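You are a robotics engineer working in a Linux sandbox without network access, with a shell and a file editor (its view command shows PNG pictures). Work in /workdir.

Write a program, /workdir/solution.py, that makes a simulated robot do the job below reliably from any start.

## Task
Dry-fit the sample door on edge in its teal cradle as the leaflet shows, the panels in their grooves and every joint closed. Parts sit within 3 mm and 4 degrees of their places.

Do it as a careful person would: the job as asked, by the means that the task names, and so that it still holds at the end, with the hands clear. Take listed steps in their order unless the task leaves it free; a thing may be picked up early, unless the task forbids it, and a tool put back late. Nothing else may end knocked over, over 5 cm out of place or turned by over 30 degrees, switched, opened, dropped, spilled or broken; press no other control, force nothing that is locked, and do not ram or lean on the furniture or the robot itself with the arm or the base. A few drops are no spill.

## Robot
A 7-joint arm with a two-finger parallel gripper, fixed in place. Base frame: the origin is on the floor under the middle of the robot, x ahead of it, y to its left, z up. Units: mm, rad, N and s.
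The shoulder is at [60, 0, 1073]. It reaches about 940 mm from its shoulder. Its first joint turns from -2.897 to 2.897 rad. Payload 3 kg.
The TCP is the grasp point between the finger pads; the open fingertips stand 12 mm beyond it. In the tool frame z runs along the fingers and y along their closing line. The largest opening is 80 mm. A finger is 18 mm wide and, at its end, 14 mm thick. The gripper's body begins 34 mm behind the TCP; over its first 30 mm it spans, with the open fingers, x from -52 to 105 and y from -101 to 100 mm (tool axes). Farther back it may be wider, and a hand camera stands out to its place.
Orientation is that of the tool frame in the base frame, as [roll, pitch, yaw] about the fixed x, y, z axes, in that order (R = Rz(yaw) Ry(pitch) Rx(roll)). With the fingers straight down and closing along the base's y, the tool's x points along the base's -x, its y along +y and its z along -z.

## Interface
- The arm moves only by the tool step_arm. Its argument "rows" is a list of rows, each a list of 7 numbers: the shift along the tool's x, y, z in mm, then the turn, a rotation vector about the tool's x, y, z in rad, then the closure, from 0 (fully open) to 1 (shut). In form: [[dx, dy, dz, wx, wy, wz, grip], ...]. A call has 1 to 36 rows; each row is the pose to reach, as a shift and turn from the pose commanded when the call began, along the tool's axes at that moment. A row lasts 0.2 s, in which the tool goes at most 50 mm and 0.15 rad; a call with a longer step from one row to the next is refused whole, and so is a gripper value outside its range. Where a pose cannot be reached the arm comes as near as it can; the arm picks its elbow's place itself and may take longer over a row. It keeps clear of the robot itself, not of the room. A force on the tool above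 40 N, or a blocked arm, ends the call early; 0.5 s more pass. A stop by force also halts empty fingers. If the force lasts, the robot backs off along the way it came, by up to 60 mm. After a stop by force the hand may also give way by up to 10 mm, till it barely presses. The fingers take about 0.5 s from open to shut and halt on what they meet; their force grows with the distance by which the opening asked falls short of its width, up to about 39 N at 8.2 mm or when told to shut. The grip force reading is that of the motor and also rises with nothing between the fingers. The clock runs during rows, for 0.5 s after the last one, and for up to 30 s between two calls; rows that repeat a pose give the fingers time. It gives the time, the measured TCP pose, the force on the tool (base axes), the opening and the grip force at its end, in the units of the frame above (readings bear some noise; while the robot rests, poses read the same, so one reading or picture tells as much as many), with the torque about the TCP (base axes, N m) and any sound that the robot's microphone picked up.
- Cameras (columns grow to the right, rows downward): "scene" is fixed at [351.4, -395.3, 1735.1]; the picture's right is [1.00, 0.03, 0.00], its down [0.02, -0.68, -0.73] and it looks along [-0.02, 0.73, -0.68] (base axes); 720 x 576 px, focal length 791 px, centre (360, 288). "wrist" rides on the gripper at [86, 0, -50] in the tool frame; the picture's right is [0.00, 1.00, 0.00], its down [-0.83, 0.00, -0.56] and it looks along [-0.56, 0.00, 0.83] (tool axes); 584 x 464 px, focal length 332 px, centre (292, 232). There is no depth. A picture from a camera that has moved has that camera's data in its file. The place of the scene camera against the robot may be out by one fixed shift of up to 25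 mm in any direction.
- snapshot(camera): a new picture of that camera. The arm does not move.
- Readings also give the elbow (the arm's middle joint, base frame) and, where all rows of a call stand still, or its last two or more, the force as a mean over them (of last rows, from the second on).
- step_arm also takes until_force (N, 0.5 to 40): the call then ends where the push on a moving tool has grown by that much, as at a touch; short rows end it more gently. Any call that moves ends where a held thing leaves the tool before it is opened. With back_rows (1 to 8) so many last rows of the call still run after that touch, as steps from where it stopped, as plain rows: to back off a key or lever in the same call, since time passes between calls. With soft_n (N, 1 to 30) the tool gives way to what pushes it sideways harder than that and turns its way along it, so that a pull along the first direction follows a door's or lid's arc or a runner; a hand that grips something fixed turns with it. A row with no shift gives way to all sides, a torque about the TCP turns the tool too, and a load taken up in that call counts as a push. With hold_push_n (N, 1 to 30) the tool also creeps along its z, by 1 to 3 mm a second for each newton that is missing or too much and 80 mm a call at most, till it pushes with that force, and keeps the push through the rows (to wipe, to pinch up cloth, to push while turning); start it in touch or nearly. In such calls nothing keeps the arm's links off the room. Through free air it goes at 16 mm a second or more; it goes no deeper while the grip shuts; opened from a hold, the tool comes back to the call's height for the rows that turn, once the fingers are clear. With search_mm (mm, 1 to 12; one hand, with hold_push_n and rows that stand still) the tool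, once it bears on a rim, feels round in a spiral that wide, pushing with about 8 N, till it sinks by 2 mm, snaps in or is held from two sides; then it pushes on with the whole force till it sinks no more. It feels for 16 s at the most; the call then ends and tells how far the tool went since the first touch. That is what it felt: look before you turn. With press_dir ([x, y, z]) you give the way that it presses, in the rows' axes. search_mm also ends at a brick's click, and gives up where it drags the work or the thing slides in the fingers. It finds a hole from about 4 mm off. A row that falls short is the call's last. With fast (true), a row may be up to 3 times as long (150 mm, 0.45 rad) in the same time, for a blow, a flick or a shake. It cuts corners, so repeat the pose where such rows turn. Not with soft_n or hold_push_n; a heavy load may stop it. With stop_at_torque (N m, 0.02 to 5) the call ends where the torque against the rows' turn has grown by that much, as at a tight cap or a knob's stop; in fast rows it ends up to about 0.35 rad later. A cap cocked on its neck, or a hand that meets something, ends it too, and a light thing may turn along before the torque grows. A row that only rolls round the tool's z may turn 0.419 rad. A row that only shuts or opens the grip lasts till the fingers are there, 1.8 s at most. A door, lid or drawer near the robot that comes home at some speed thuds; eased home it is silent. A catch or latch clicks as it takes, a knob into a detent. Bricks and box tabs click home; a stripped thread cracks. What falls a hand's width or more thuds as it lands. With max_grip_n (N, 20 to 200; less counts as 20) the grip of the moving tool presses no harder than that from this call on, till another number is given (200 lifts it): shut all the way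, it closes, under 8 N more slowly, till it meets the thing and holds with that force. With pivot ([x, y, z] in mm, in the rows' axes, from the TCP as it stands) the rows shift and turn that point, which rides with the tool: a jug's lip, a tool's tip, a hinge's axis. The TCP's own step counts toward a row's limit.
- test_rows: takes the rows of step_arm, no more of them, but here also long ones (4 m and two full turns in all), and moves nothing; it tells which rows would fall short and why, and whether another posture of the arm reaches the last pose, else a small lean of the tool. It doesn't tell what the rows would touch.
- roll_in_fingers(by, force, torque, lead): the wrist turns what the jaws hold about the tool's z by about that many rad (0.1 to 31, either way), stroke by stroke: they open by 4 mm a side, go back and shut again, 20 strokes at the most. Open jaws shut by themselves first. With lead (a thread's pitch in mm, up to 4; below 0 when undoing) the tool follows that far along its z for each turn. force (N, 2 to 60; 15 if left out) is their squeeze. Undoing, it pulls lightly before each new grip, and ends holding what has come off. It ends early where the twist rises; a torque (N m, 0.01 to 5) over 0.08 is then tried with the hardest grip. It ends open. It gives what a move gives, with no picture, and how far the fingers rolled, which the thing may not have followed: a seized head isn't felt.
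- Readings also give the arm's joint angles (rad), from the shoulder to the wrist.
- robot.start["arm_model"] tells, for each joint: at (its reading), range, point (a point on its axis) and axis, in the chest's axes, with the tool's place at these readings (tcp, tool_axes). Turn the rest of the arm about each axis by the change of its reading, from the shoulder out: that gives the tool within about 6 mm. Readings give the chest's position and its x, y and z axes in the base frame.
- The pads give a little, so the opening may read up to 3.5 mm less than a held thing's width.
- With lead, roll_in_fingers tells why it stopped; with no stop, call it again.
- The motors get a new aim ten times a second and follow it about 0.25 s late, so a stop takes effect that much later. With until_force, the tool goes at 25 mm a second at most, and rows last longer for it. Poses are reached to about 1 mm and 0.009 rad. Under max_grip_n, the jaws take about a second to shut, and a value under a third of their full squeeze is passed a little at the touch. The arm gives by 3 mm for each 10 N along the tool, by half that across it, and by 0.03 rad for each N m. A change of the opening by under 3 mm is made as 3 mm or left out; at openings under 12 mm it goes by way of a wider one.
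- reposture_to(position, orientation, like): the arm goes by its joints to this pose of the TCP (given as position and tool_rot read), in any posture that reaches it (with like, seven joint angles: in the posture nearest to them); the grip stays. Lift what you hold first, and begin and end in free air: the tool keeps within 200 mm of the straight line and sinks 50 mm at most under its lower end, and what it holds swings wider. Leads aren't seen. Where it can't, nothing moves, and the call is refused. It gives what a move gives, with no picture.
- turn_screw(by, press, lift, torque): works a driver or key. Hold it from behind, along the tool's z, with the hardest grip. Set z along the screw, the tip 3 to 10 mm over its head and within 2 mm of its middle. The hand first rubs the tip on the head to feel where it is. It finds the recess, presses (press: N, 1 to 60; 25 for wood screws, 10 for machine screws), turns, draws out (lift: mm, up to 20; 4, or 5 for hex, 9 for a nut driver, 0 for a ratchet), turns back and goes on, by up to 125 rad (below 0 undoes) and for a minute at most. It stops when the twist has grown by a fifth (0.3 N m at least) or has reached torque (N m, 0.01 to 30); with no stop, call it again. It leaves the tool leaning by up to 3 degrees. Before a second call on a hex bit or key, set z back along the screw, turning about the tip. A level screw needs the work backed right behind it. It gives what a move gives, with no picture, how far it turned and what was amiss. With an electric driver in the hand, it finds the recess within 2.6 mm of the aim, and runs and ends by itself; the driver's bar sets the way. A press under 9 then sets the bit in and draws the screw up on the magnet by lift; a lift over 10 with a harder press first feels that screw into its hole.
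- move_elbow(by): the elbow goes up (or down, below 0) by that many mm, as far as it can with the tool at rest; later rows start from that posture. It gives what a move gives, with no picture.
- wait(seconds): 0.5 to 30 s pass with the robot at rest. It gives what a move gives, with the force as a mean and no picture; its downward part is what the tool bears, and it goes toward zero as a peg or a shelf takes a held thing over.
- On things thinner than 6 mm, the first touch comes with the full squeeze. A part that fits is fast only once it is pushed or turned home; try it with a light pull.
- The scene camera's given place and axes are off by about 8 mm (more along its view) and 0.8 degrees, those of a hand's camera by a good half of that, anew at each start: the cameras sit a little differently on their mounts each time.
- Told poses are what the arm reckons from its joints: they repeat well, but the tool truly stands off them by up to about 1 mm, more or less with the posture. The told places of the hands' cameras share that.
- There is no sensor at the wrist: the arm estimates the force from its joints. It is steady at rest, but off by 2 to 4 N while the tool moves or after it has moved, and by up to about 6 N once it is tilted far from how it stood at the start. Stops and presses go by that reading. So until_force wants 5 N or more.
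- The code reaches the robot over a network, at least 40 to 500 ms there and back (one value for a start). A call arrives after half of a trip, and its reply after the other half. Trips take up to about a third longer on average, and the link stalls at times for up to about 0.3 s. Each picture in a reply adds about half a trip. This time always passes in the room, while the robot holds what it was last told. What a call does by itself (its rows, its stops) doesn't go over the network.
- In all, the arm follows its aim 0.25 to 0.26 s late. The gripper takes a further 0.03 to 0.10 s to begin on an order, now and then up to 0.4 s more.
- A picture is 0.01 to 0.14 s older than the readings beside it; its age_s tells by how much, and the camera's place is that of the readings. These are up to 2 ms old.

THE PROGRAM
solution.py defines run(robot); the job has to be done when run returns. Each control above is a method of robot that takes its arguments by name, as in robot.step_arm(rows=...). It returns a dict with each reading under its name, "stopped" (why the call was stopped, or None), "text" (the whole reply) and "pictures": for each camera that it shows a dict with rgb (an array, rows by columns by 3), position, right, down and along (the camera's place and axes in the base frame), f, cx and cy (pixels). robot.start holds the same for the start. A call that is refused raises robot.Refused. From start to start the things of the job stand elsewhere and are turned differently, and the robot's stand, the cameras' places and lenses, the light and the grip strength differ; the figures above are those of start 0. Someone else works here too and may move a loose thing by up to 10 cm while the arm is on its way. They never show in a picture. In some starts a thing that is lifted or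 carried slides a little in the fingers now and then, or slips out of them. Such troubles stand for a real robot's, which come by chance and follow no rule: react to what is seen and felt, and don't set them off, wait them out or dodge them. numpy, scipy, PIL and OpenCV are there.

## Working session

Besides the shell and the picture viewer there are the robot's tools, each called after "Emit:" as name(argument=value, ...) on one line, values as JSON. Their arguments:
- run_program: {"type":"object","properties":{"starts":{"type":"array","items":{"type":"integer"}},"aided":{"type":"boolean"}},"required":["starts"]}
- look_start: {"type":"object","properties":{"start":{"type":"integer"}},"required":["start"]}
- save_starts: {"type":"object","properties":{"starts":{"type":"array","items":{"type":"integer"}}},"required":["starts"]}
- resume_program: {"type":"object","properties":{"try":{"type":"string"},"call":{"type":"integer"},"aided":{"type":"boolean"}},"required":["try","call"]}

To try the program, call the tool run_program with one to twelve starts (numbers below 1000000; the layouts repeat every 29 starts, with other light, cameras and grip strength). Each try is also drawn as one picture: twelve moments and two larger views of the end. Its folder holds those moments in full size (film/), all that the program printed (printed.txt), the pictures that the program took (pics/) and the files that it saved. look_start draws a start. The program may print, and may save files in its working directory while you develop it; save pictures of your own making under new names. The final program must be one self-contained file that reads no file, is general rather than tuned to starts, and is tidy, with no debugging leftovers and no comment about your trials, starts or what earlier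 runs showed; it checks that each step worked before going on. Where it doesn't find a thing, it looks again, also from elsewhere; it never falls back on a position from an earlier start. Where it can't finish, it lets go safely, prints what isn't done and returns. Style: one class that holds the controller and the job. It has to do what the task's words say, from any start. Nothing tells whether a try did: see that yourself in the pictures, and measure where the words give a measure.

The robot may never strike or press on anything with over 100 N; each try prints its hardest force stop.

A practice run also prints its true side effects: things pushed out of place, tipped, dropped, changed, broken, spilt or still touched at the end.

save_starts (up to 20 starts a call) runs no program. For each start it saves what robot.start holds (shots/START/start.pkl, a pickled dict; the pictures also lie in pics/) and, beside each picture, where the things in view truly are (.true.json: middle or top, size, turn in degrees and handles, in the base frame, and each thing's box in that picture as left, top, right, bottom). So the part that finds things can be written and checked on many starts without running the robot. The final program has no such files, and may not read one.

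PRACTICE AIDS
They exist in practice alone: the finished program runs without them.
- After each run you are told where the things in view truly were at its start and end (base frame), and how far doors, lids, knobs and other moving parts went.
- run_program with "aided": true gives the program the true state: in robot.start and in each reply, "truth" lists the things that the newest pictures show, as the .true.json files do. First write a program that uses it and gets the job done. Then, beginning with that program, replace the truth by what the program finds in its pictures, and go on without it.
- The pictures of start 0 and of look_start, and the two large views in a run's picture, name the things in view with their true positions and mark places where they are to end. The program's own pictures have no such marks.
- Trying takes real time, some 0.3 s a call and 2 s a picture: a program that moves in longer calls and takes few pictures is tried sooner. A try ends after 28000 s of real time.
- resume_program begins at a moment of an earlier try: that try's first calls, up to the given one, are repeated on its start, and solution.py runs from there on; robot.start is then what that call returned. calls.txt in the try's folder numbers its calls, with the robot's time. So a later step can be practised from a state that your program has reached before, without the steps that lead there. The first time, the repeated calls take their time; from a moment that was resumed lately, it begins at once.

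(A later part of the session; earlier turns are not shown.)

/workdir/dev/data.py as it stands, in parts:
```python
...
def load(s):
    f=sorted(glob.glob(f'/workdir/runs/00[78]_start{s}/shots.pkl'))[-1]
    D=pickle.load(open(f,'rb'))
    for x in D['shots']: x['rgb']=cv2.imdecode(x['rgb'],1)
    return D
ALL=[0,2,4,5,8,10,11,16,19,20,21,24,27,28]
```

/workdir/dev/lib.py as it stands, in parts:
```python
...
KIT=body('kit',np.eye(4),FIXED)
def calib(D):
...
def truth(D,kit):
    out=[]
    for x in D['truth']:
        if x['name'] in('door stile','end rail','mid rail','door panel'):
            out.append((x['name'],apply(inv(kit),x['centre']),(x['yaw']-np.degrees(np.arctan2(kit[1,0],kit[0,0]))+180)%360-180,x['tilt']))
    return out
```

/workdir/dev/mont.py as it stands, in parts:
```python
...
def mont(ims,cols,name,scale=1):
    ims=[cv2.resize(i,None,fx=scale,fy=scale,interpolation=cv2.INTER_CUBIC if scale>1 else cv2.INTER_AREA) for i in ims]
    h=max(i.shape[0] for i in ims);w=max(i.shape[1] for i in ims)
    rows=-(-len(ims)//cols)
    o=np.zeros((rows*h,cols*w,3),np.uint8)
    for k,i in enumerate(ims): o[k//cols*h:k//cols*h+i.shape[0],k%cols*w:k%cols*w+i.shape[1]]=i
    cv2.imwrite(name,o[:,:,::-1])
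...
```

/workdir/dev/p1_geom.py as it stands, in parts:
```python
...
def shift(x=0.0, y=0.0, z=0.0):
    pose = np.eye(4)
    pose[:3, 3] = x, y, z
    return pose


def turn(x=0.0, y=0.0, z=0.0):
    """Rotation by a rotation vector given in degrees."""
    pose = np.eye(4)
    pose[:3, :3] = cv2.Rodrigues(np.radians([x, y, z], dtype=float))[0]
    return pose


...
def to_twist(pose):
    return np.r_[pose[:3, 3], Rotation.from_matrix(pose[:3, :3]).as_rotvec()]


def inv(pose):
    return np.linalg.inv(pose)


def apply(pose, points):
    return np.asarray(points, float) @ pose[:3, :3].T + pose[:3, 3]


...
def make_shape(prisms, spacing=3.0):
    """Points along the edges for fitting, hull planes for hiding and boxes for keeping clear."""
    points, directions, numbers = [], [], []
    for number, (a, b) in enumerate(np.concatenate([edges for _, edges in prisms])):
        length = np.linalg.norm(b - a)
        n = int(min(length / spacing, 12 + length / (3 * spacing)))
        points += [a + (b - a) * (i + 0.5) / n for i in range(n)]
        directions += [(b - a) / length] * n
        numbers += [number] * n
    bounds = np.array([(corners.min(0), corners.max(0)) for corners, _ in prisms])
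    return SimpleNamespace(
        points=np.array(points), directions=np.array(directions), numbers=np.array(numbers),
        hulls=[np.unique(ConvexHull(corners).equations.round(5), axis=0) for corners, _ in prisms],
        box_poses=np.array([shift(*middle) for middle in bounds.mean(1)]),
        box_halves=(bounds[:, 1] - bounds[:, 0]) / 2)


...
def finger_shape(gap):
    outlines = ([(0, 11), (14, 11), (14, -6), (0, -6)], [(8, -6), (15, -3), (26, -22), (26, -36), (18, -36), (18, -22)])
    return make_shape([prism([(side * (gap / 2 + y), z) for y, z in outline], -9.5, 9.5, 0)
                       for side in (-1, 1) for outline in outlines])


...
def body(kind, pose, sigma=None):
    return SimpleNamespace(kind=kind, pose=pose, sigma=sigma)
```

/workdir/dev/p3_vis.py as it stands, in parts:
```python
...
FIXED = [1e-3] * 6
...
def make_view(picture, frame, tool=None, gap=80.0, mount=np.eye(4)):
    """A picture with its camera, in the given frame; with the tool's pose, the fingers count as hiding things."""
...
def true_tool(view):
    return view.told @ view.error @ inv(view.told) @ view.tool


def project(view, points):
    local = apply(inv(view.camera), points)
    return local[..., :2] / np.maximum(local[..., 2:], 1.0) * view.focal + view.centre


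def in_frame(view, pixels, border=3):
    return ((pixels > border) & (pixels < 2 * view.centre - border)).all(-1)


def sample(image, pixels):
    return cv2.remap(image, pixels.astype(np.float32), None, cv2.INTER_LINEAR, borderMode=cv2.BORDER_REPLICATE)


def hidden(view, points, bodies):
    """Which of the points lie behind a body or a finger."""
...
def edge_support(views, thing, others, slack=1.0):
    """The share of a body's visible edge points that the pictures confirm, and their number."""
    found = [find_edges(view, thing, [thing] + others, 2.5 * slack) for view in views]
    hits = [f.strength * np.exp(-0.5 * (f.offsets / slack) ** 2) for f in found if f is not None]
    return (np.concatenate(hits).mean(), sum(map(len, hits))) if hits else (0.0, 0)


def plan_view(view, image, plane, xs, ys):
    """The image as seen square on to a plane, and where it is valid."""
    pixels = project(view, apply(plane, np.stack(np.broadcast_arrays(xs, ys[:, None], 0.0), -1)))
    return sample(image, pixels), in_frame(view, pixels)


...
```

```bash
cd /workdir; cat dev/p3_vis.py; cat dev/lib.py; cat dev/data.py; cat dev/collect.py; cat dev/mont.py; cat tools_truth.py
```

```text
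# ---------------------------------------------------------------- pictures

FIXED = [1e-3] * 6
ARM_SIGMA = [0.7, 0.7, 0.7, 0.1, 0.1, 0.1]
MOUNT_SIGMA = [8, 8, 8, 0.45, 0.45, 0.45]


def make_view(picture, frame, tool=None, gap=80.0, mount=np.eye(4)):
    """A picture with its camera, in the given frame; with the tool's pose, the fingers count as hiding things."""
    told = shift(*picture["position"])
    axes = np.array([picture["right"], picture["down"], picture["along"]]).T
    told[:3, :3] = Rotation.from_matrix(axes).as_matrix()
    told = inv(frame) @ told
    return SimpleNamespace(
        image=cv2.GaussianBlur(picture["rgb"].astype(np.float32), (0, 0), 0.6), focal=picture["f"],
        centre=np.array([picture["cx"], picture["cy"]]) - 0.5, told=told, error=np.eye(4), mount=mount,
        camera=told @ mount, tool=tool, fingers=None if tool is None else finger_shape(gap))


def true_tool(view):
    return view.told @ view.error @ inv(view.told) @ view.tool


def project(view, points):
    local = apply(inv(view.camera), points)
    return local[..., :2] / np.maximum(local[..., 2:], 1.0) * view.focal + view.centre


def in_frame(view, pixels, border=3):
    return ((pixels > border) & (pixels < 2 * view.centre - border)).all(-1)


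def sample(image, pixels):
    return cv2.remap(image, pixels.astype(np.float32), None, cv2.INTER_LINEAR, borderMode=cv2.BORDER_REPLICATE)


def hidden(view, points, bodies):
    """Which of the points lie behind a body or a finger."""
    covered = np.zeros(len(points), bool)
    solids = [(SHAPES[b.kind], b.pose, 0.2) for b in bodies]
    if view.fingers:
        solids.append((view.fingers, true_tool(view), -1.5))
    for shape, pose, shrink in solids:
        eye = apply(inv(pose), view.camera[:3, 3])
        rays = (points - view.camera[:3, 3]) @ pose[:3, :3]
        for planes in shape.hulls:
            slope = planes[:, :3] @ rays.T + 1e-9
            crossing = -(planes[:, :3] @ eye + planes[:, 3] + shrink)[:, None] / slope
            enter = np.where(slope < 0, crossing, 0).max(0)
            covered |= np.maximum(enter, 0) < np.where(slope > 0, crossing, 1).min(0).clip(None, 1)
    return covered


def find_edges(view, thing, bodies, reach):
    """For each visible edge point of a body, the offset in pixels to the likeliest edge in the picture."""
    shape = SHAPES[thing.kind]
    points = apply(thing.pose, shape.points)
    pixels = project(view, points)
    keep = np.flatnonzero(in_frame(view, pixels, reach + 2))
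    if thing.kind != "pads":
        keep = keep[~hidden(view, points[keep], bodies)]
    if len(keep) < 5:
        return None
    points, pixels, numbers = points[keep], pixels[keep], shape.numbers[keep]
    along = project(view, points + shape.directions[keep] @ thing.pose[:3, :3].T) - pixels
    normals = along[:, ::-1] * [1, -1] / (np.linalg.norm(along, axis=1, keepdims=True) + 1e-9)
    steps = np.arange(-reach - 1.5, reach + 1.51, 0.5)
    colours = sample(view.image, pixels[:, None] + steps[:, None] * normals[:, None])
    slopes = (colours[:, 2:] - colours[:, :-2]) / (colours[:, 2:] + colours[:, :-2] + 80).mean(2, keepdims=True)
    same = (numbers[1:] == numbers[:-1])[:, None, None]
    pooled = slopes.copy()
    pooled[1:] += np.where(same, slopes[:-1], slopes[1:])
    pooled[:-1] += np.where(same, slopes[1:], slopes[:-1])
    contrast = np.linalg.norm(pooled - 0.5 * pooled.mean(2, keepdims=True), axis=2)
    left, middle, right = contrast[:, :-2], contrast[:, 1:-1], contrast[:, 2:]
    offsets = steps[2:-2] + 0.25 * (left - right) / np.minimum(left - 2 * middle + right, -1e-9)
    strength = np.where((middle > left) & (middle >= right), middle ** 2 / (middle ** 2 + 0.05 ** 2), 0)
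    best = (strength * np.exp(-0.5 * (steps[2:-2] / (0.8 * reach + 0.5)) ** 2)).argmax(1)
    rows = np.arange(len(best))
    return SimpleNamespace(points=points, normals=normals, offsets=np.clip(offsets[rows, best], -reach - 1, reach + 1),
                           strength=strength[rows, best], spacing=np.linalg.norm(along, axis=1))


def fit(views, things, others, reaches, settle=False, mounting=False):
    """Moves the things until their edges lie on those of the pictures.

    Each thing carries `sigma`, how far it may shift (mm) and turn (degrees) along its own axes.
    With `settle` each view's `error` (of the told arm pose) is fitted too, with `mounting` their common `mount`.
    """
    sigma = np.array([t.sigma for t in things] + [ARM_SIGMA if settle else FIXED] * len(views)
                     + [MOUNT_SIGMA if mounting else FIXED], float)
    sigma[:, 3:] = np.radians(sigma[:, 3:])
    prior = 1 / sigma.ravel() ** 2
    anchors = [inv(t.pose) for t in things]
    for reach in reaches:
        rows, matches = [], []
        for k, view in enumerate(views):
            for i, thing in enumerate(things + ([body("pads", true_tool(view))] if mounting else [])):
                found = find_edges(view, thing, things + others, reach)
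                if found is None:
                    continue
                local = apply(inv(view.camera), found.points)
                pull = np.c_[found.normals, -(found.normals * local[:, :2]).sum(1) / local[:, 2]]
                pull *= view.focal / local[:, 2:]
                jac = np.zeros((len(pull), len(sigma), 6))
                jac[:, -1] = -np.c_[pull, np.cross(local, pull)]
                if i < len(things):
                    pull = pull @ view.camera[:3, :3].T @ thing.pose[:3, :3]
                    jac[:, i] = np.c_[pull, np.cross(apply(inv(thing.pose), found.points), pull)]
                    jac[:, len(things) + k] = jac[:, -1]
                rows.append(jac.reshape(len(pull), -1))
                matches.append((found.offsets, found.strength))
        if not rows:
            return
        jac, (offsets, strength) = np.concatenate(rows), np.hstack(matches)
        drift = np.concatenate([to_twist(a @ t.pose) for a, t in zip(anchors, things)]
                               + [to_twist(v.error) * settle for v in views] + [to_twist(views[0].mount) * mounting])
        step = np.zeros(len(prior))
        for scale in np.array([0.6, 0.4, 0.3, 0.25]) * reach:
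            weights = 0.1 * strength / (1 + ((offsets - jac @ step) / scale) ** 2) / min(scale, 0.6) ** 2
            step = np.linalg.solve(jac.T * weights @ jac + np.diag(prior), jac.T @ (weights * offsets) - prior * drift)
        changes = [from_twist(twist) for twist in step.reshape(-1, 6)]
        for thing, change in zip(things, changes):
            thing.pose = thing.pose @ change
        for view, change in zip(views, changes[len(things):]):
            if settle or mounting:
                view.error, view.mount = view.error @ change, view.mount @ changes[-1]
                view.camera = view.told @ view.error @ view.mount


def edge_support(views, thing, others, slack=1.0):
    """The share of a body's visible edge points that the pictures confirm, and their number."""
    found = [find_edges(view, thing, [thing] + others, 2.5 * slack) for view in views]
    hits = [f.strength * np.exp(-0.5 * (f.offsets / slack) ** 2) for f in found if f is not None]
    return (np.concatenate(hits).mean(), sum(map(len, hits))) if hits else (0.0, 0)


def plan_view(view, image, plane, xs, ys):
    """The image as seen square on to a plane, and where it is valid."""
    pixels = project(view, apply(plane, np.stack(np.broadcast_arrays(xs, ys[:, None], 0.0), -1)))
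    return sample(image, pixels), in_frame(view, pixels)


def find_cradle(view, shoulder, height):
    """Score and rough kit pose of the teal bar that best matches the cradle's base."""
    red, green, blue = np.log(view.image + 8).transpose(2, 0, 1)
    tint = (green + blue) / 2 - red
    tint -= np.clip(np.percentile(tint, 75), -0.1, 0.1)
    teal = np.clip((tint - 0.12) / 0.15, 0, 1) * np.clip((0.25 - np.abs(green - blue)) / 0.1, 0, 1)
    xs, ys = np.arange(-700, 701, 5.0), np.arange(250, 951, 5.0)
    best = (-1.0, None)
    for angle in range(-180, 0, 3):
        plane = shift(shoulder[0], shoulder[1], height) @ turn(z=angle)
        seen, valid = plan_view(view, teal.astype(np.float32), plane @ shift(z=CRADLE_FLOOR), xs, ys)
        inner, outer = (cv2.boxFilter(seen * valid, -1, size, normalize=False) for size in ((73, 17), (93, 37)))
        score = inner / (73 * 17) - 1.5 * (outer - inner) / (93 * 37 - 73 * 17)
        row, column = np.unravel_index(score.argmax(), score.shape)
        if score[row, column] > best[0]:
            best = (score[row, column], plane @ shift(xs[column], ys[row]))
    return best


def mount_from_pads(views):
    """A first guess of the hand camera's mounting error, from where the open fingers' pads show."""
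    grey = np.log(np.mean([view.image.mean(2) for view in views], 0) + 20)
    points = SHAPES["pads"].points[::2]
    inward = np.sign(points[:, 1:2]) * [0, 44.5, 0] + [5, 0, -3] - points
    inward *= 1.3 / np.linalg.norm(inward, axis=1, keepdims=True)
    shifts = np.array(list(product(np.arange(-18, 18.1), np.arange(-18, 18.1), np.arange(-24, 24.1, 2))))
    view = views[0]
    levels = []
    for side in (points - inward, points + inward):
        local = apply(inv(view.told) @ view.tool, side)[:, None] - shifts
        pixels = local[..., :2] / local[..., 2:] * view.focal + view.centre
        levels.append(np.hstack([sample(grey, part) for part in np.array_split(pixels, 2, 1)]))
    return shift(*shifts[np.tanh(2 * (levels[0] - levels[1])).mean(0).argmax()])

import sys,os,time,glob
os.environ.setdefault('OMP_NUM_THREADS','1')
sys.path.insert(0,'/workdir/dev')
for f in sorted(glob.glob('/workdir/dev/p[0-9]_*.py')): exec(compile(open(f).read(),f,'exec'))
from data import *
np.set_printoptions(suppress=True,linewidth=200,precision=2)
def draw(view,things,others=[],sc=1,col=(255,0,255)):
    im=cv2.resize(view.image.clip(0,255).astype(np.uint8),None,fx=sc,fy=sc,interpolation=cv2.INTER_CUBIC)
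    for t in things:
        P=apply(t.pose,SHAPES[t.kind].points);u=project(view,P)[~hidden(view,P,things+others)]
        for a in u[in_frame(view,u)]: cv2.circle(im,tuple(np.round(((a+.5)*sc-.5)*8).astype(int)),6,col,-1,cv2.LINE_AA,3)
    return im
KIT=body('kit',np.eye(4),FIXED)
def calib(D):
    V=[make_view(x,np.eye(4),x['tool']) for x in D['shots'][:5]]
    m=mount_from_pads(V)
    V=[make_view(x,np.eye(4),x['tool'],80,m) for x in D['shots'][:5]]
    sc,k=find_cradle(V[0],[60,0],732)
    kit=body('kit',k,[20,20,10,.01,.01,3])
    fit(V[:1],[kit],[],[10,7,5,3]);fit(V,[kit],[],[12,9,6])
    fit(V,[kit],[],[6,5,4,3,2,1.5,1.5],True,True)
    W=[make_view(x,kit.pose,inv(kit.pose)@x['tool'],80,V[0].mount) for x in D['shots']]
    for w in W: fit([w],[body('kit',np.eye(4),FIXED)],[],[5,3,2,1.5],True)
    return kit.pose,W
def truth(D,kit):
    out=[]
    for x in D['truth']:
        if x['name'] in('door stile','end rail','mid rail','door panel'):
            out.append((x['name'],apply(inv(kit),x['centre']),(x['yaw']-np.degrees(np.arctan2(kit[1,0],kit[0,0]))+180)%360-180,x['tilt']))
    return out
import pickle,glob,cv2,numpy as np,sys
sys.path.insert(0,'/workdir/dev')
from mont import mont
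def load(s):
    f=sorted(glob.glob(f'/workdir/runs/00[78]_start{s}/shots.pkl'))[-1]
    D=pickle.load(open(f,'rb'))
    for x in D['shots']: x['rgb']=cv2.imdecode(x['rgb'],1)
    return D
ALL=[0,2,4,5,8,10,11,16,19,20,21,24,27,28]
import pickle
CAM=shift(86,0,-50)
def view_pose(kit,target,dist,head,tilt):
    # tool x along head (kit), fingers tilted toward +x by tilt
    R=kit@turn(z=head)@turn(y=-tilt)@turn(x=180); R[:3,3]=0
    along=R[:3,:3]@[-.5614,0,.8276]
    return shift(*(apply(kit,target)-along*dist-R[:3,:3]@[86,0,-50]))@R
def run(robot):
    arm=arm_model(robot.start); last=robot.start; shots=[]
    t=robot.start['truth']; t=t['things'] if isinstance(t,dict) else t
    P=[x for x in t if x['name']=='door panel']
    K=turn(z=P[0]['yaw']); O=np.mean([p['centre'] for p in P],0)-K[:3,:3]@[310,-5,0];O[2]=732
    kit=shift(*O)@K
    def meas(r):
        T=shift(*r['position']);T[:3,:3]=Rotation.from_euler('xyz',r['tool_rot']).as_matrix();return T
    def look(tag,*a):
        nonlocal last
        T=view_pose(kit,*a); Q=postures(arm,T,np.array(last['joint angles']))
        if not Q: return False
        try: last=robot.reposture_to(position=T[:3,3].tolist(),orientation=Rotation.from_matrix(T[:3,:3]).as_euler('xyz').tolist(),like=Q[0].tolist())
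        except robot.Refused as e: print('refused',a,e); return False

        r=robot.snapshot(camera='wrist'); d=dict(r['pictures']['wrist']); d.update(tool=meas(last),truth=r['truth'],tag=tag,q=last['joint angles']); shots.append(d)
        return True
    look('s',[0,-30,0],430,-90,0)
    look('s',[-300,-30,0],420,-90,5)
    look('s',[-300,-60,0],400,150,30)
    look('s',[-60,-60,0],400,150,30)
    look('s',[230,-50,30],420,180,15)
    sh=apply(inv(kit),arm.points[0])
    for x in t:
        if 'rail' in x['name']:
            p=apply(inv(kit),x['centre']); h=np.degrees(np.arctan2(p[1]-sh[1],p[0]-sh[0]))
            look('r',p,260,h+30,35) ; look('r',p,260,h+90,10) or look('r',p,280,h+150,0) or look('r',p,280,h+180,-10)
    for s in shots: s['rgb']=cv2.imencode('.png',s['rgb'])[1]
    pickle.dump(dict(shots=shots,kit=kit,truth=t),open('shots.pkl','wb'))
import pickle,cv2,numpy as np,sys
def mont(ims,cols,name,scale=1):
    ims=[cv2.resize(i,None,fx=scale,fy=scale,interpolation=cv2.INTER_CUBIC if scale>1 else cv2.INTER_AREA) for i in ims]
    h=max(i.shape[0] for i in ims);w=max(i.shape[1] for i in ims)
    rows=-(-len(ims)//cols)
    o=np.zeros((rows*h,cols*w,3),np.uint8)
    for k,i in enumerate(ims): o[k//cols*h:k//cols*h+i.shape[0],k%cols*w:k%cols*w+i.shape[1]]=i
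    cv2.imwrite(name,o[:,:,::-1])
if __name__=='__main__':
    S=pickle.load(open(sys.argv[1],'rb'))
    mont([S[int(i)]['rgb'] for i in sys.argv[2].split(',')],int(sys.argv[3]),'v/m.png',float(sys.argv[4]))
import json,pickle,numpy as np,sys,os
for s in [0]+[int(a) for a in sys.argv[1:]]:
    if not os.path.exists(f'shots/{s}'): continue
    t=json.load(open(f'shots/{s}/pics/000_scene.true.json'))['things']
    t2=json.load(open(f'shots/{s}/pics/000_wrist.true.json'))['things']
    n0=len(t)
    for x in t2:
        if not any(x['centre']==y['centre'] for y in t): t.append(x)
    d=pickle.load(open(f'shots/{s}/start.pkl','rb'))
    c=[x for x in t if x['name'] in('door cradle','sample door kit board')]
    P=[x for x in t if x['name']=='door panel']
    if c: c=c[0]; cc=np.array(c['centre'][:2]); yaw=c['yaw']
    else:
        yaw=P[0]['yaw']; a=np.radians(yaw);R=np.array([[np.cos(a),np.sin(a)],[-np.sin(a),np.cos(a)]])
        cc=np.mean([p['centre'][:2] for p in P],0)-R.T@[310,-5]
    a=np.radians(yaw);R=np.array([[np.cos(a),np.sin(a)],[-np.sin(a),np.cos(a)]])
    sh=R@(np.array([60,0])-cc)
    print(s,n0,len(t),'*' if c else ' ',np.round(cc),yaw,'shoulder in kit',np.round(sh),'tcp',np.round(d['position']),round(d['tool_rot'][2],2),d['chest position'][2],'cam',np.round(d['pictures']['scene']['position']),d['pictures']['scene']['f'],d['pictures']['wrist']['f'])
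    o=''
    for x in t:
        if x['name'] in('door cradle','sample door kit board'): continue
        p=R@(np.array(x['centre'][:2])-cc)
        o+=f" {x['name'].replace('door ','').replace(' rail','')}({p[0]:.0f},{p[1]:.0f},{x['centre'][2]:.0f};{(x['yaw']-yaw+180)%360-180:.0f},{x['tilt']})"
    print('    ',o, set(tuple(x['size']) for x in t) if s==0 or set(tuple(x['size']) for x in t)-S else '')
    if s==0: S=set(tuple(x['size']) for x in t)
```

View /workdir/start0/pics/000_scene.png

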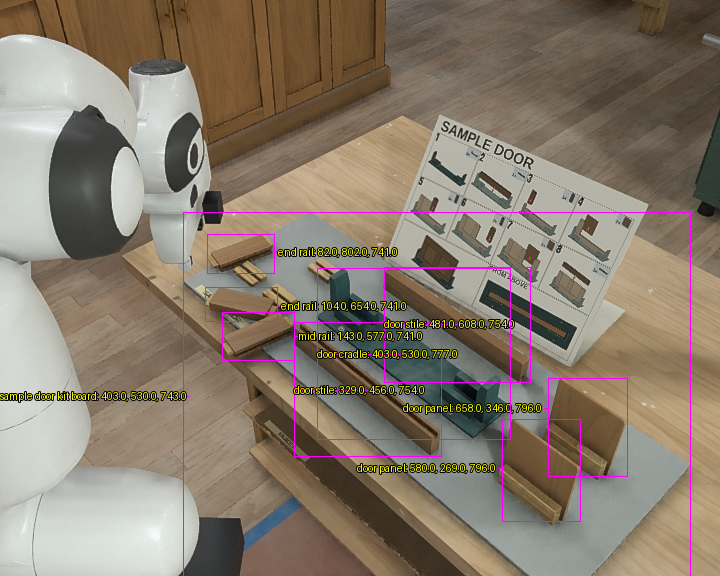

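```bash
cd /workdir; python tools_truth.py $(seq 1 28) | grep -v shoulder | sed 's/panel([^)]*)//g' | cut -c1-220 | nl -v0; python - <<'E'
import sys; sys.path.insert(0,'dev')
from lib import *
D=load(8)
mont([x['rgb'] for x in D['shots'][:9]],3,'v/m.png',0.8)
E
```

```text
     0	      stile(-0,-105,754;0,0) stile(0,110,754;0,180) end(-419,-35,741;-12,90) mid(-217,-151,741;-10,90) end(-299,-124,741;119,90)   {(320.0, 19.0, 45.0), (45.0, 19.0, 128.0), (880.0, 320.0, 47.0), (370.0, 90.0, 90.0), (11
     1	      stile(27,-133,754;4,0) stile(1,110,754;0,180) end(-264,-116,741;93,90) mid(-181,-115,741;-9,90) end(-301,4,741;89,90)   
     2	      stile(-68,-121,754;-177,0) stile(0,110,754;0,180) end(-341,-163,741;14,106) mid(-328,78,741;167,90) end(-432,-85,741;41,90)   
     3	      stile(55,-88,754;-180,0) stile(0,110,754;0,180) end(-211,96,743;-145,92) mid(-243,-185,735;129,80) end(-313,137,741;-38,90)   
     4	      stile(-1,-105,754;0,0) stile(-1,110,754;0,180) end(-259,-120,741;-69,90) mid(-337,-148,741;12,90) end(-53,-172,738;-69,96)   
     5	      stile(-8,-132,754;-159,0) stile(0,110,754;0,180) end(-297,-159,741;-37,90) mid(-377,-6,741;-91,90) end(-242,63,753;12,90)   
     6	      stile(93,-155,754;-1,0) stile(-0,110,754;0,180) end(-166,-150,741;-20,90) mid(-275,-124,741;-118,90) end(-295,126,741;-50,90)   
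     7	      stile(-0,-105,754;0,0) stile(0,110,754;0,180) end(-290,118,741;-93,90) mid(-263,-124,741;-86,90) end(-24,-181,736;-51,100)   
     8	      stile(-0,-105,754;0,0) stile(0,110,754;0,180) end(-262,62,757;38,90) mid(-361,-103,741;92,90) end(-266,141,741;-147,90)   
     9	      stile(-0,-105,754;0,0) stile(0,110,754;0,180) end(-194,105,743;6,88) mid(-339,-170,739;114,84) end(-64,-158,741;-111,90)   
    10	      stile(-0,-106,754;0,0) stile(0,109,754;0,180) end(-391,-105,741;71,90) mid(-88,-175,737;90,90) end(-202,-167,740;-165,74)   
    11	      stile(-0,-105,754;0,0) stile(0,110,754;0,180) end(-422,-134,741;-167,90) mid(-339,-147,741;174,90) end(20,-144,741;86,90)   
    12	      stile(40,-117,754;5,0) stile(0,110,754;0,180) end(-296,-110,741;-95,90) mid(-360,-159,741;-107,90) end(-195,-158,741;-14,90)   sample leaflet(-14,274,853;2,0) {(420.0, 193.0, 265.0), (320.0, 19.0, 45.0), (45.0, 19.
    13	      stile(-24,-114,754;-167,0) stile(0,110,754;0,180) end(-205,115,741;-149,90) mid(-346,11,741;45,90) end(-266,-129,741;-89,90)   
    14	      stile(-0,-105,754;0,0) stile(0,110,754;0,180) end(-453,-106,739;-154,95) mid(-148,-155,741;105,90) end(-365,124,741;-121,90)   
    15	      stile(57,-142,754;173,0) stile(0,110,754;0,180) end(-152,-183,735;-127,80) mid(-336,-13,741;91,90) end(-276,-149,741;54,90)   
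    16	      stile(-1,-105,754;0,0) stile(-1,110,754;0,180) end(-351,87,741;28,90) mid(-245,141,741;94,90) end(-373,-95,748;-90,90)   sample leaflet(-1,260,853;0,0) {(420.0, 193.0, 265.0), (320.0, 19.0, 45.0), (45.0, 19.0, 128.
    17	      stile(-72,-153,754;172,0) stile(0,110,754;0,180) end(-428,-145,741;-34,90) mid(-299,-163,741;39,103) end(-346,10,741;-126,90)   
    18	      stile(183,-128,754;165,0) stile(0,110,754;0,180) end(-213,94,741;-118,90) mid(-349,52,741;0,90) end(-335,-150,741;-121,90)   
    19	      stile(-29,-148,754;-175,0) stile(0,110,754;0,180) end(-299,127,743;33,87) mid(-389,-136,741;-39,90) end(-392,-67,756;-96,103)   
    20	      stile(278,-140,754;15,0) stile(-0,110,754;0,180) end(-405,-150,741;-148,90) mid(-350,-141,741;-145,90) end(-242,-146,741;-68,90)   
    21	      stile(119,-182,742;-2,0) stile(-0,110,754;0,180) end(-351,65,741;-35,90) mid(-415,-144,741;26,90) end(-263,145,741;173,90)   
    22	      stile(19,-100,754;171,0) stile(0,110,754;0,180) end(-278,133,741;-176,90) mid(-374,79,741;-5,90) end(-277,-138,741;-62,90)   
    23	      stile(36,-104,754;7,0) stile(-1,110,754;0,180) end(-332,105,741;108,90) mid(-425,-125,741;-88,90) end(-423,23,741;5,90)   
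    24	      stile(29,-97,754;-180,0) stile(0,110,754;0,180) end(-423,-36,741;1,90) mid(-333,-45,753;-51,90) end(-380,-132,741;-64,90)   
    25	      stile(-26,-115,754;173,0) stile(-0,110,754;0,180) end(-273,-125,741;-87,90) mid(-417,-125,741;76,90) end(-237,105,741;79,90)   
    26	      stile(-64,-150,754;-166,0) stile(0,110,754;0,180) end(-158,-87,741;-99,90) mid(-340,-157,741;-159,90) end(-263,150,741;-152,90)   
    27	      stile(-21,-137,754;20,0) stile(0,110,754;0,180) end(-304,135,741;121,90) mid(-353,-113,741;86,90) end(-246,-166,740;-166,74)   
    28	      stile(-81,-152,754;-13,0) stile(1,110,754;0,180) end(-274,141,741;-149,90) mid(-373,-126,741;-109,90) end(-260,-64,753;113,90)   sample leaflet(1,260,853;0,0) {(420.0, 193.0, 265.0), (320.0, 19.0, 45.0), (45.0, 19.
```

View /workdir/v/m.png

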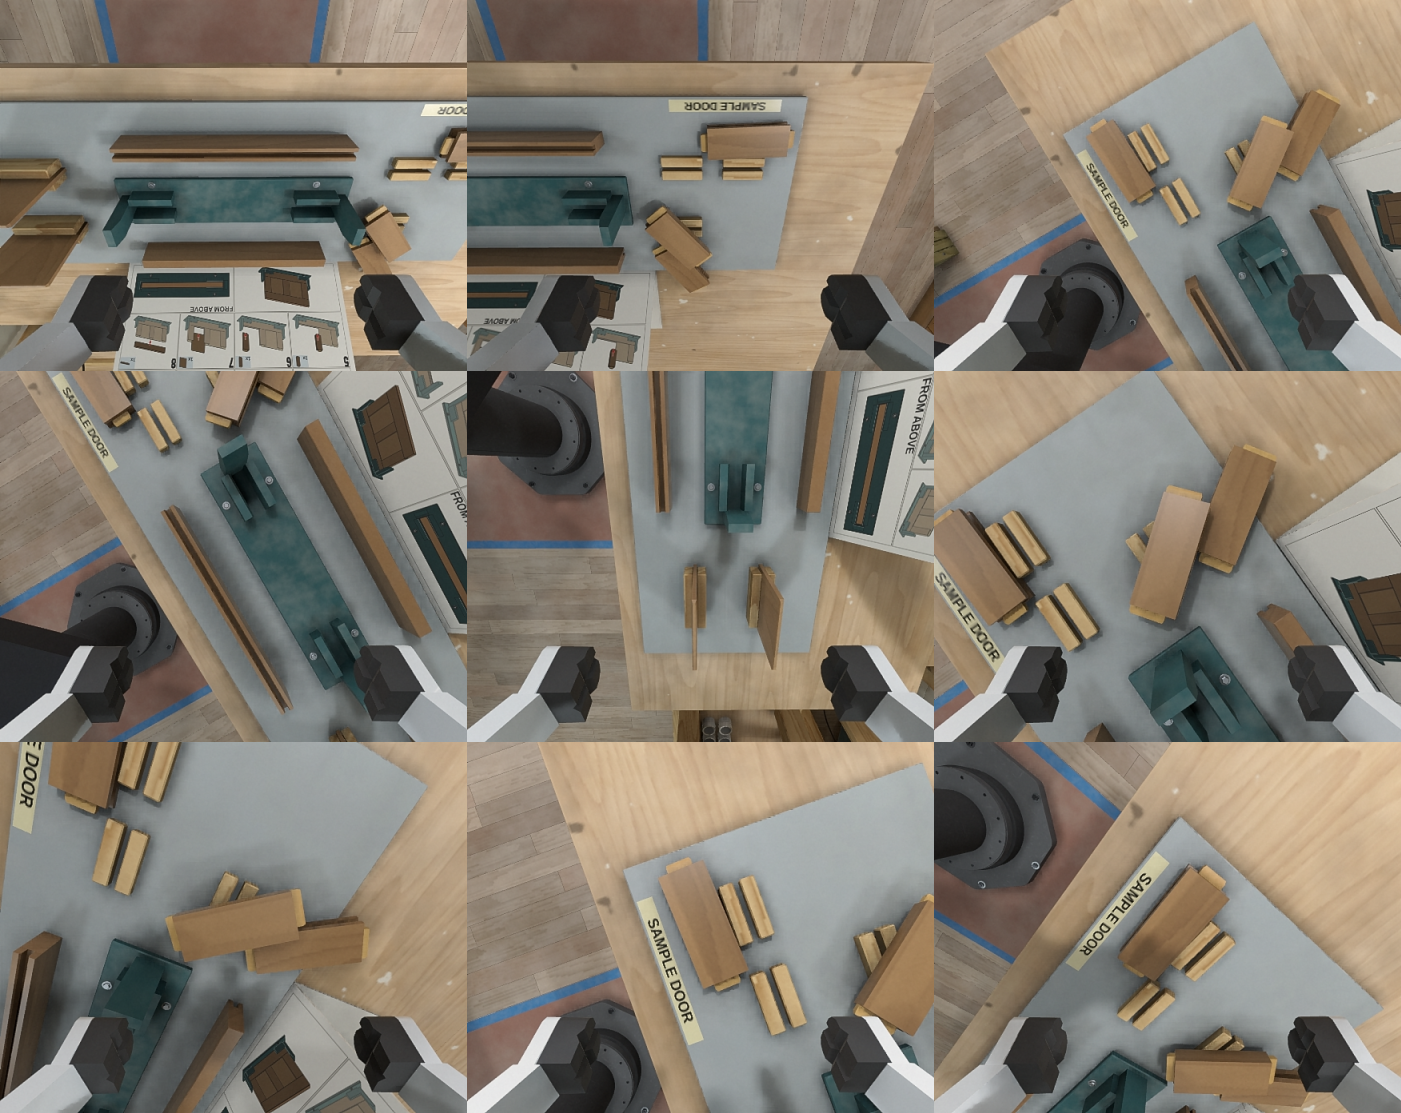

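```bash
cd /workdir; cat > dev/cache.py <<'E'
from lib import *
import pickle
for s in ALL:
    D=load(s); k,W=calib(D)
    pickle.dump(dict(kit=k,mount=W[0].mount,err=[w.error for w in W]),open(f'/workdir/dev/c{s}.pkl','wb'))
    print(s,to_twist(W[0].mount)*[1,1,1,57,57,57],flush=True)
E
cd dev; time python cache.py; mkdir -p cache; mv c[0-9]*.pkl cache/
cat >> lib.py <<'E'
def cviews(s):
    D=load(s); c=pickle.load(open(f'/workdir/dev/cache/c{s}.pkl','rb')); k=c['kit']
    W=[make_view(x,k,inv(k)@x['tool'],80,c['mount']) for x in D['shots']]
    for w,e in zip(W,c['err']): w.error=e; w.camera=w.told@e@w.mount
    return D,k,W
E
```

```text
0 [ 4.49  3.3   0.67  0.53 -0.15  0.06]
2 [-2.15 -3.37 -0.28  0.04  0.34 -0.23]
4 [ 0.38  2.05 -4.88 -0.18 -0.11  0.11]
5 [-1.01  0.71 -0.93 -0.23  0.17 -0.27]
8 [-4.54  1.19  6.94 -0.11  0.45  0.04]
10 [ 5.2   2.53  7.21 -0.42 -0.15  0.32]
11 [ -0.79  -0.17 -14.69   0.06  -0.02   0.08]
16 [-2.36 -3.6   2.41 -0.19  0.06 -0.52]
19 [ 6.07  8.7   4.82 -0.07  0.09 -0.34]
20 [ 2.23 -2.79  0.53  0.03 -0.13 -0.27]
21 [ 3.53  6.01  6.21  0.36  0.47 -0.16]
24 [ 2.93  1.65 -3.74 -0.21  0.07 -0.35]
27 [ 1.3   0.94 -7.6  -0.03  0.23  0.06]
28 [ 0.76  2.64 -0.67  0.38 -0.07  0.4 ]
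real	0m13.737s
user	0m12.908s
sys	0m0.851s
```

```bash
cd /workdir/dev; cat > p4_find.py <<'E'

# ---------------------------------------------------------------- finding parts

def tints(view):
    """Per pixel how much it looks like wood and like a pale tenon, judged against the grey board."""
    if view.tints is None:
        shades = np.log(view.image + 4)
        spots = np.array(list(product(range(-430, 431, 10), range(-150, 151, 10), [0])))
        spots = spots[in_frame(view, project(view, spots))]
        spots = spots[~hidden(view, spots, [KIT])]
        if len(spots) > 20:
            colours = sample(shades, project(view, spots)[None])[0]
            warmth = colours[:, 0] - colours[:, 2]
            shades = shades - np.median(colours[warmth <= np.percentile(warmth, 40)], 0)
        red, green, blue = shades.transpose(2, 0, 1)
        wood = np.clip((red - blue - 0.12) / 0.15, 0, 1) * np.clip((red - green - 0.03) / 0.08, 0, 1)
        view.tints = np.dstack([wood, 2 * green - red - blue]).astype(np.float32)
    return view.tints


def plan_maps(views, height, xs, ys):
    """Edge direction (two layers) and woodiness at one height, averaged over the views."""
    total, count = np.zeros((len(ys), len(xs), 3), np.float32), np.full((len(ys), len(xs), 1), 0.3, np.float32)
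    for view in views:
        clear = np.ones(view.image.shape[:2], np.float32)
        for corners in view.fingers.corners:
            outline = project(view, apply(true_tool(view), corners)).astype(np.int32)
            cv2.fillConvexPoly(clear, cv2.convexHull(outline), 0)
        layers = np.dstack([np.log(view.image + 30), tints(view)[..., 0], cv2.erode(clear, np.ones((15, 15)))])
        seen, valid = plan_view(view, layers, shift(z=height), xs, ys)
        colour = seen[..., :3] - 0.5 * seen[..., :3].mean(2, keepdims=True)
        gx, gy = (cv2.Sobel(colour, -1, *order) / 4 for order in ((1, 0), (0, 1)))
        energy = (gx * gx + gy * gy).sum(2) + 0.04 ** 2
        weight = (valid * seen[..., 4])[..., None]
        total += weight * np.dstack([(gy * gy - gx * gx).sum(2) / energy, -2 * (gx * gy).sum(2) / energy, seen[..., 3]])
        count += weight
    return cv2.GaussianBlur(total / count, (0, 0), 0.8)


def find_rectangles(views, length, width, height, middle, half_size, most):
    """Poses (x along the length) of the best wooden rectangles of that size that face up at that height."""
    pixel = 2.0
    xs, ys = (m + np.arange(-h, h + 1, pixel) for m, h in zip(middle, half_size))
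    maps = plan_maps(views, height, xs, ys)
    best, angles = np.full(maps.shape[:2], -1.0), np.zeros(maps.shape[:2])
    side = int(np.hypot(length, width) / pixel / 2) + 3
    u, v = np.meshgrid(*[np.arange(-side, side + 1) * pixel] * 2)
    for angle in np.radians(np.arange(0, 180, 450 / length)):
        along, across = np.abs(u * np.cos(angle) + v * np.sin(angle)), np.abs(v * np.cos(angle) - u * np.sin(angle))
        sides = np.maximum(0, 2 - np.abs(across - width / 2)) * (along < length / 2)
        ends = np.maximum(0, 2 - np.abs(along - length / 2)) * (across < width / 2)
        inside = (along < length / 2 - 3) & (across < width / 2 - 3)
        edges = maps[..., 0] * np.cos(2 * angle) + maps[..., 1] * np.sin(2 * angle)
        score = (cv2.filter2D(edges, -1, 0.7 * sides / sides.sum() - 0.3 * ends / ends.sum())
                 + cv2.filter2D(maps[..., 2], -1, inside / inside.sum()) - 1)
        angles[score > best] = np.degrees(angle)
        best = np.maximum(best, score)
    peaks = np.argwhere((best == cv2.dilate(best, np.ones((9, 9)))) & (best > 0.03))
    peaks = peaks[np.argsort(-best[tuple(peaks.T)])[:most]]
    return [(best[row,column],shift(xs[column], ys[row], height) @ turn(z=angles[row, column])) for row, column in peaks]
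E
python - <<'E'
import re
s=open('/workdir/dev/p1_geom.py').read()
s=s.replace("numbers=np.array(numbers),\n        hulls=","numbers=np.array(numbers),\n        corners=[corners for corners, _ in prisms],\n        hulls=")
open('/workdir/dev/p1_geom.py','w').write(s)
s=open('/workdir/dev/p3_vis.py').read()
s=s.replace("fingers=None if tool is None else finger_shape(gap))","fingers=None if tool is None else finger_shape(gap), tints=None)")
s=s.replace("MOUNT_SIGMA = [8, 8, 8, 0.45, 0.45, 0.45]\n","MOUNT_SIGMA = [8, 8, 8, 0.45, 0.45, 0.45]\nKIT = body(\"kit\", np.eye(4), FIXED)\n")
open('/workdir/dev/p3_vis.py','w').write(s)
E
cat > t1.py <<'E'
from lib import *
for s in ALL:
    D,k,W=cviews(s); T=truth(D,k); t0=time.time()
    C=find_rectangles(W[:5],110,45,19,(-40,0),(540,280),12)
    o=''
    for sc,p in C:
        d=[(np.linalg.norm(t[1][:2]-p[:2,3]),(np.degrees(np.arctan2(p[1,0],p[0,0]))-t[2])%180-90) for t in T if 'rail' in t[0]]
        d=min(d)
        o+=f' {sc:.2f}'+(f'[{d[0]:.0f},{d[1]:.0f}]' if d[0]<15 else '')
    t1=time.time()-t0
    C=find_rectangles(W[:5],320,19,45,(-40,0),(540,280),5)
    o+='  |'
    for sc,p in C:
        d=min([(np.linalg.norm(t[1][:2]-p[:2,3]),(np.degrees(np.arctan2(p[1,0],p[0,0]))-t[2]+90)%180-90) for t in T if 'stile' in t[0]])
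        o+=f' {sc:.2f}'+(f'[{d[0]:.0f},{d[1]:.0f}]' if d[0]<25 else '')
    print(s,o,round(t1,1),round(time.time()-t0-t1,1),flush=True)
E
python t1.py
```

```text
0  0.55[1,-0] 0.52[2,-2] 0.43[2,-0] 0.26 0.23 0.22 0.21 0.19 0.17 0.14 0.11 0.10  | 0.64[0,-0] 0.51[1,-0] 0.23 0.17 0.17 0.6 1.6
2  0.64[1,1] 0.37[2,-0] 0.37[4,2] 0.26 0.24 0.23 0.23 0.18 0.16 0.14 0.13 0.11  | 0.63[1,-0] 0.54[2,-0] 0.32[18,-0] 0.06 0.05 0.6 1.6
4  0.66[0,-0] 0.49[0,0] 0.39[2,-0] 0.26 0.23 0.23 0.23 0.20 0.17 0.16 0.16 0.15  | 0.61[0,0] 0.53[1,0] 0.30[18,0] 0.09 0.06 0.6 1.7
5  0.54[1,1] 0.52[2,0] 0.37[11,0] 0.30[7,0] 0.26 0.23 0.22 0.22 0.19 0.15 0.15 0.12  | 0.63[1,0] 0.48[1,0] 0.30[17,0] 0.16 0.11 0.6 1.6
8  0.51[1,2] 0.41[1,-0] 0.28[6,-1] 0.26 0.24 0.23 0.23 0.23 0.23 0.19 0.16 0.11  | 0.64[0,-0] 0.52[1,-0] 0.32[18,-0] 0.28 0.16 0.6 1.6
10  0.47[2,-1] 0.39[5,-0] 0.38[5,-3] 0.27 0.24 0.24 0.23 0.23 0.20 0.16 0.10 0.09  | 0.63[1,-0] 0.51[2,-0] 0.30[17,-0] 0.07 0.04 0.6 1.6
11  0.55[0,-0] 0.50[1,2] 0.45[0,-1] 0.27 0.24 0.24 0.23 0.23 0.23 0.22 0.17 0.16  | 0.65[0,0] 0.53[1,0] 0.13 0.10 0.07 0.6 1.6
16  0.63[2,1] 0.57[2,0] 0.45[2,-0] 0.28 0.24 0.24 0.24 0.22 0.17 0.17 0.15 0.13  | 0.64[1,-0] 0.54[1,-0] 0.34[18,-0] 0.25 0.24 0.6 1.6
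19  0.55[2,-0] 0.40[1,-2] 0.31[4,2] 0.26 0.24 0.21 0.21 0.20 0.19 0.19 0.19 0.17  | 0.60[0,0] 0.46[1,1] 0.20 0.19 0.18 0.5 1.6
20  0.56[2,-2] 0.53[2,2] 0.43[1,1] 0.28 0.23 0.23 0.23 0.22 0.22 0.22 0.16 0.16  | 0.64[1,0] 0.30[17,0] 0.27[3,0] 0.18[24,5] 0.16 0.6 1.7
21  0.57[2,-2] 0.51[1,-1] 0.41[0,-1] 0.27 0.24 0.24 0.23 0.23 0.22 0.21 0.19 0.15  | 0.61[1,0] 0.29[18,0] 0.26[5,1] 0.18 0.16 0.6 1.6
24  0.51[1,-1] 0.41[2,-1] 0.37[3,-2] 0.27 0.23 0.23 0.22 0.20 0.19 0.16 0.14 0.13  | 0.63[1,0] 0.52[1,0] 0.07 0.06 0.06 0.6 1.6
27  0.54[1,2] 0.54[1,-0] 0.36[6,-2] 0.28 0.23 0.23 0.23 0.23 0.21 0.15 0.15 0.15  | 0.65[1,-0] 0.50[1,-0] 0.35[17,-0] 0.31[18,-0] 0.22 0.6 1.6
28  0.52[0,2] 0.51[1,-2] 0.36[5,1] 0.28 0.25 0.24 0.20 0.16 0.15 0.14 0.14 0.11  | 0.64[1,-0] 0.50[1,0] 0.16 0.15 0.14 0.6 1.7
```

```bash
cd /workdir/dev; cat > t2.py <<'E'
from lib import *
def tpose(t): return shift(*t[1])@turn(z=t[2])@turn(x=t[3])
FLAT=turn(z=90)@turn(x=90)
def refine(views,kind,poses,others,sigma,reaches):
    best=None
    for p in poses:
        b=body(kind,p,sigma); fit(views,[b],others,reaches)
        s,n=edge_support(views,b,others)
        if best is None or s>best[0]: best=(s,n,b)
    return best
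out={}
for s in ALL:
    D,k,W=cviews(s); T=[t for t in truth(D,k) if 'rail' in t[0]]; t0=time.time()
    V=W[:5]
    C=find_rectangles(V,110,45,19,(-40,0),(540,280),6)
    found=[];o=''
    for sc,p in C:
        P=[p@shift(z=-9.5+dz)@FLAT@turn(*a) for dz,a in [(0,(0,0,0)),(12,(0,0,0)),(-6,(0,0,0)),(0,(10,0,0)),(0,(-10,0,0)),(-2,(0,0,15)),(-2,(0,0,-15))]]
        sup,n,b=refine(V,'rail',P,[KIT]+found,[8,8,8,6,6,8],[6,4,3,2,1.5])
        t=min(T,key=lambda t:np.linalg.norm(t[1]-b.pose[:3,3])); e=inv(tpose(t))@b.pose
        d=np.linalg.norm(e[:3,3]); ang=np.degrees(np.arccos(np.abs(np.diag(e)[:3]).clip(0,1))).max()
        o+=f' {sup:.2f}'+(f'[{d:.1f},{ang:.1f}]' if d<20 else '')
        if sup>0.4: found.append(b)
    out[s]=[b.pose for b in found]
    print(s,o,round(time.time()-t0,1),flush=True)
pickle.dump(out,open('cache/rails.pkl','wb'))
E
python t2.py
```

```text
0  0.74[0.5,0.9] 0.73[0.6,0.5] 0.72[0.9,3.1] 0.32 0.31 0.29 2.1
2  0.85[1.0,0.6] 0.62[1.2,2.4] 0.72[1.0,3.0] 0.35 0.30 0.32 2.0
4  0.70[0.6,1.9] 0.76[0.5,0.9] 0.71[0.4,14.0] 0.34 0.86 0.90 2.1
5  0.78[0.7,0.7] 0.72[0.5,1.3] 0.67[2.4,2.8] 0.75[1.0,0.7] 0.32 0.29 2.1
8  0.84[0.8,0.8] 0.65[1.9,1.2] 0.75[0.7,10.4] 0.44 0.31 0.31 2.1
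10  0.71[0.5,0.8] 0.73[0.3,18.6] 0.69[0.8,3.8] 0.30 0.87 0.86 2.0
11  0.60[1.1,1.1] 0.77[1.1,2.3] 0.65[0.9,1.7] 0.66 0.41 0.89 2.1
16  0.71[0.5,0.5] 0.71[0.6,1.5] 0.65[0.7,18.3] 0.31 0.72 0.29 2.0
19  0.79[1.1,1.6] 0.68[0.6,3.6] 0.64[4.6,2.3] 0.28 0.32 0.28 2.0
20  0.65[1.7,1.3] 0.74[1.1,3.9] 0.60[2.0,1.9] 0.31 0.28 0.27 2.0
21  0.77[0.9,1.4] 0.75[0.7,0.4] 0.68[0.8,2.3] 0.60 0.30 0.31 1.9
24  0.60[1.1,2.6] 0.62[1.4,5.6] 0.66[0.8,1.7] 0.31 0.84 0.84 1.9
27  0.75[0.9,1.8] 0.71[1.5,1.0] 0.70[1.4,3.7] 0.31 0.29 0.28 1.9
28  0.73[1.6,1.6] 0.76[0.5,0.9] 0.76[0.7,0.6] 0.32 0.29 0.30 1.9
```

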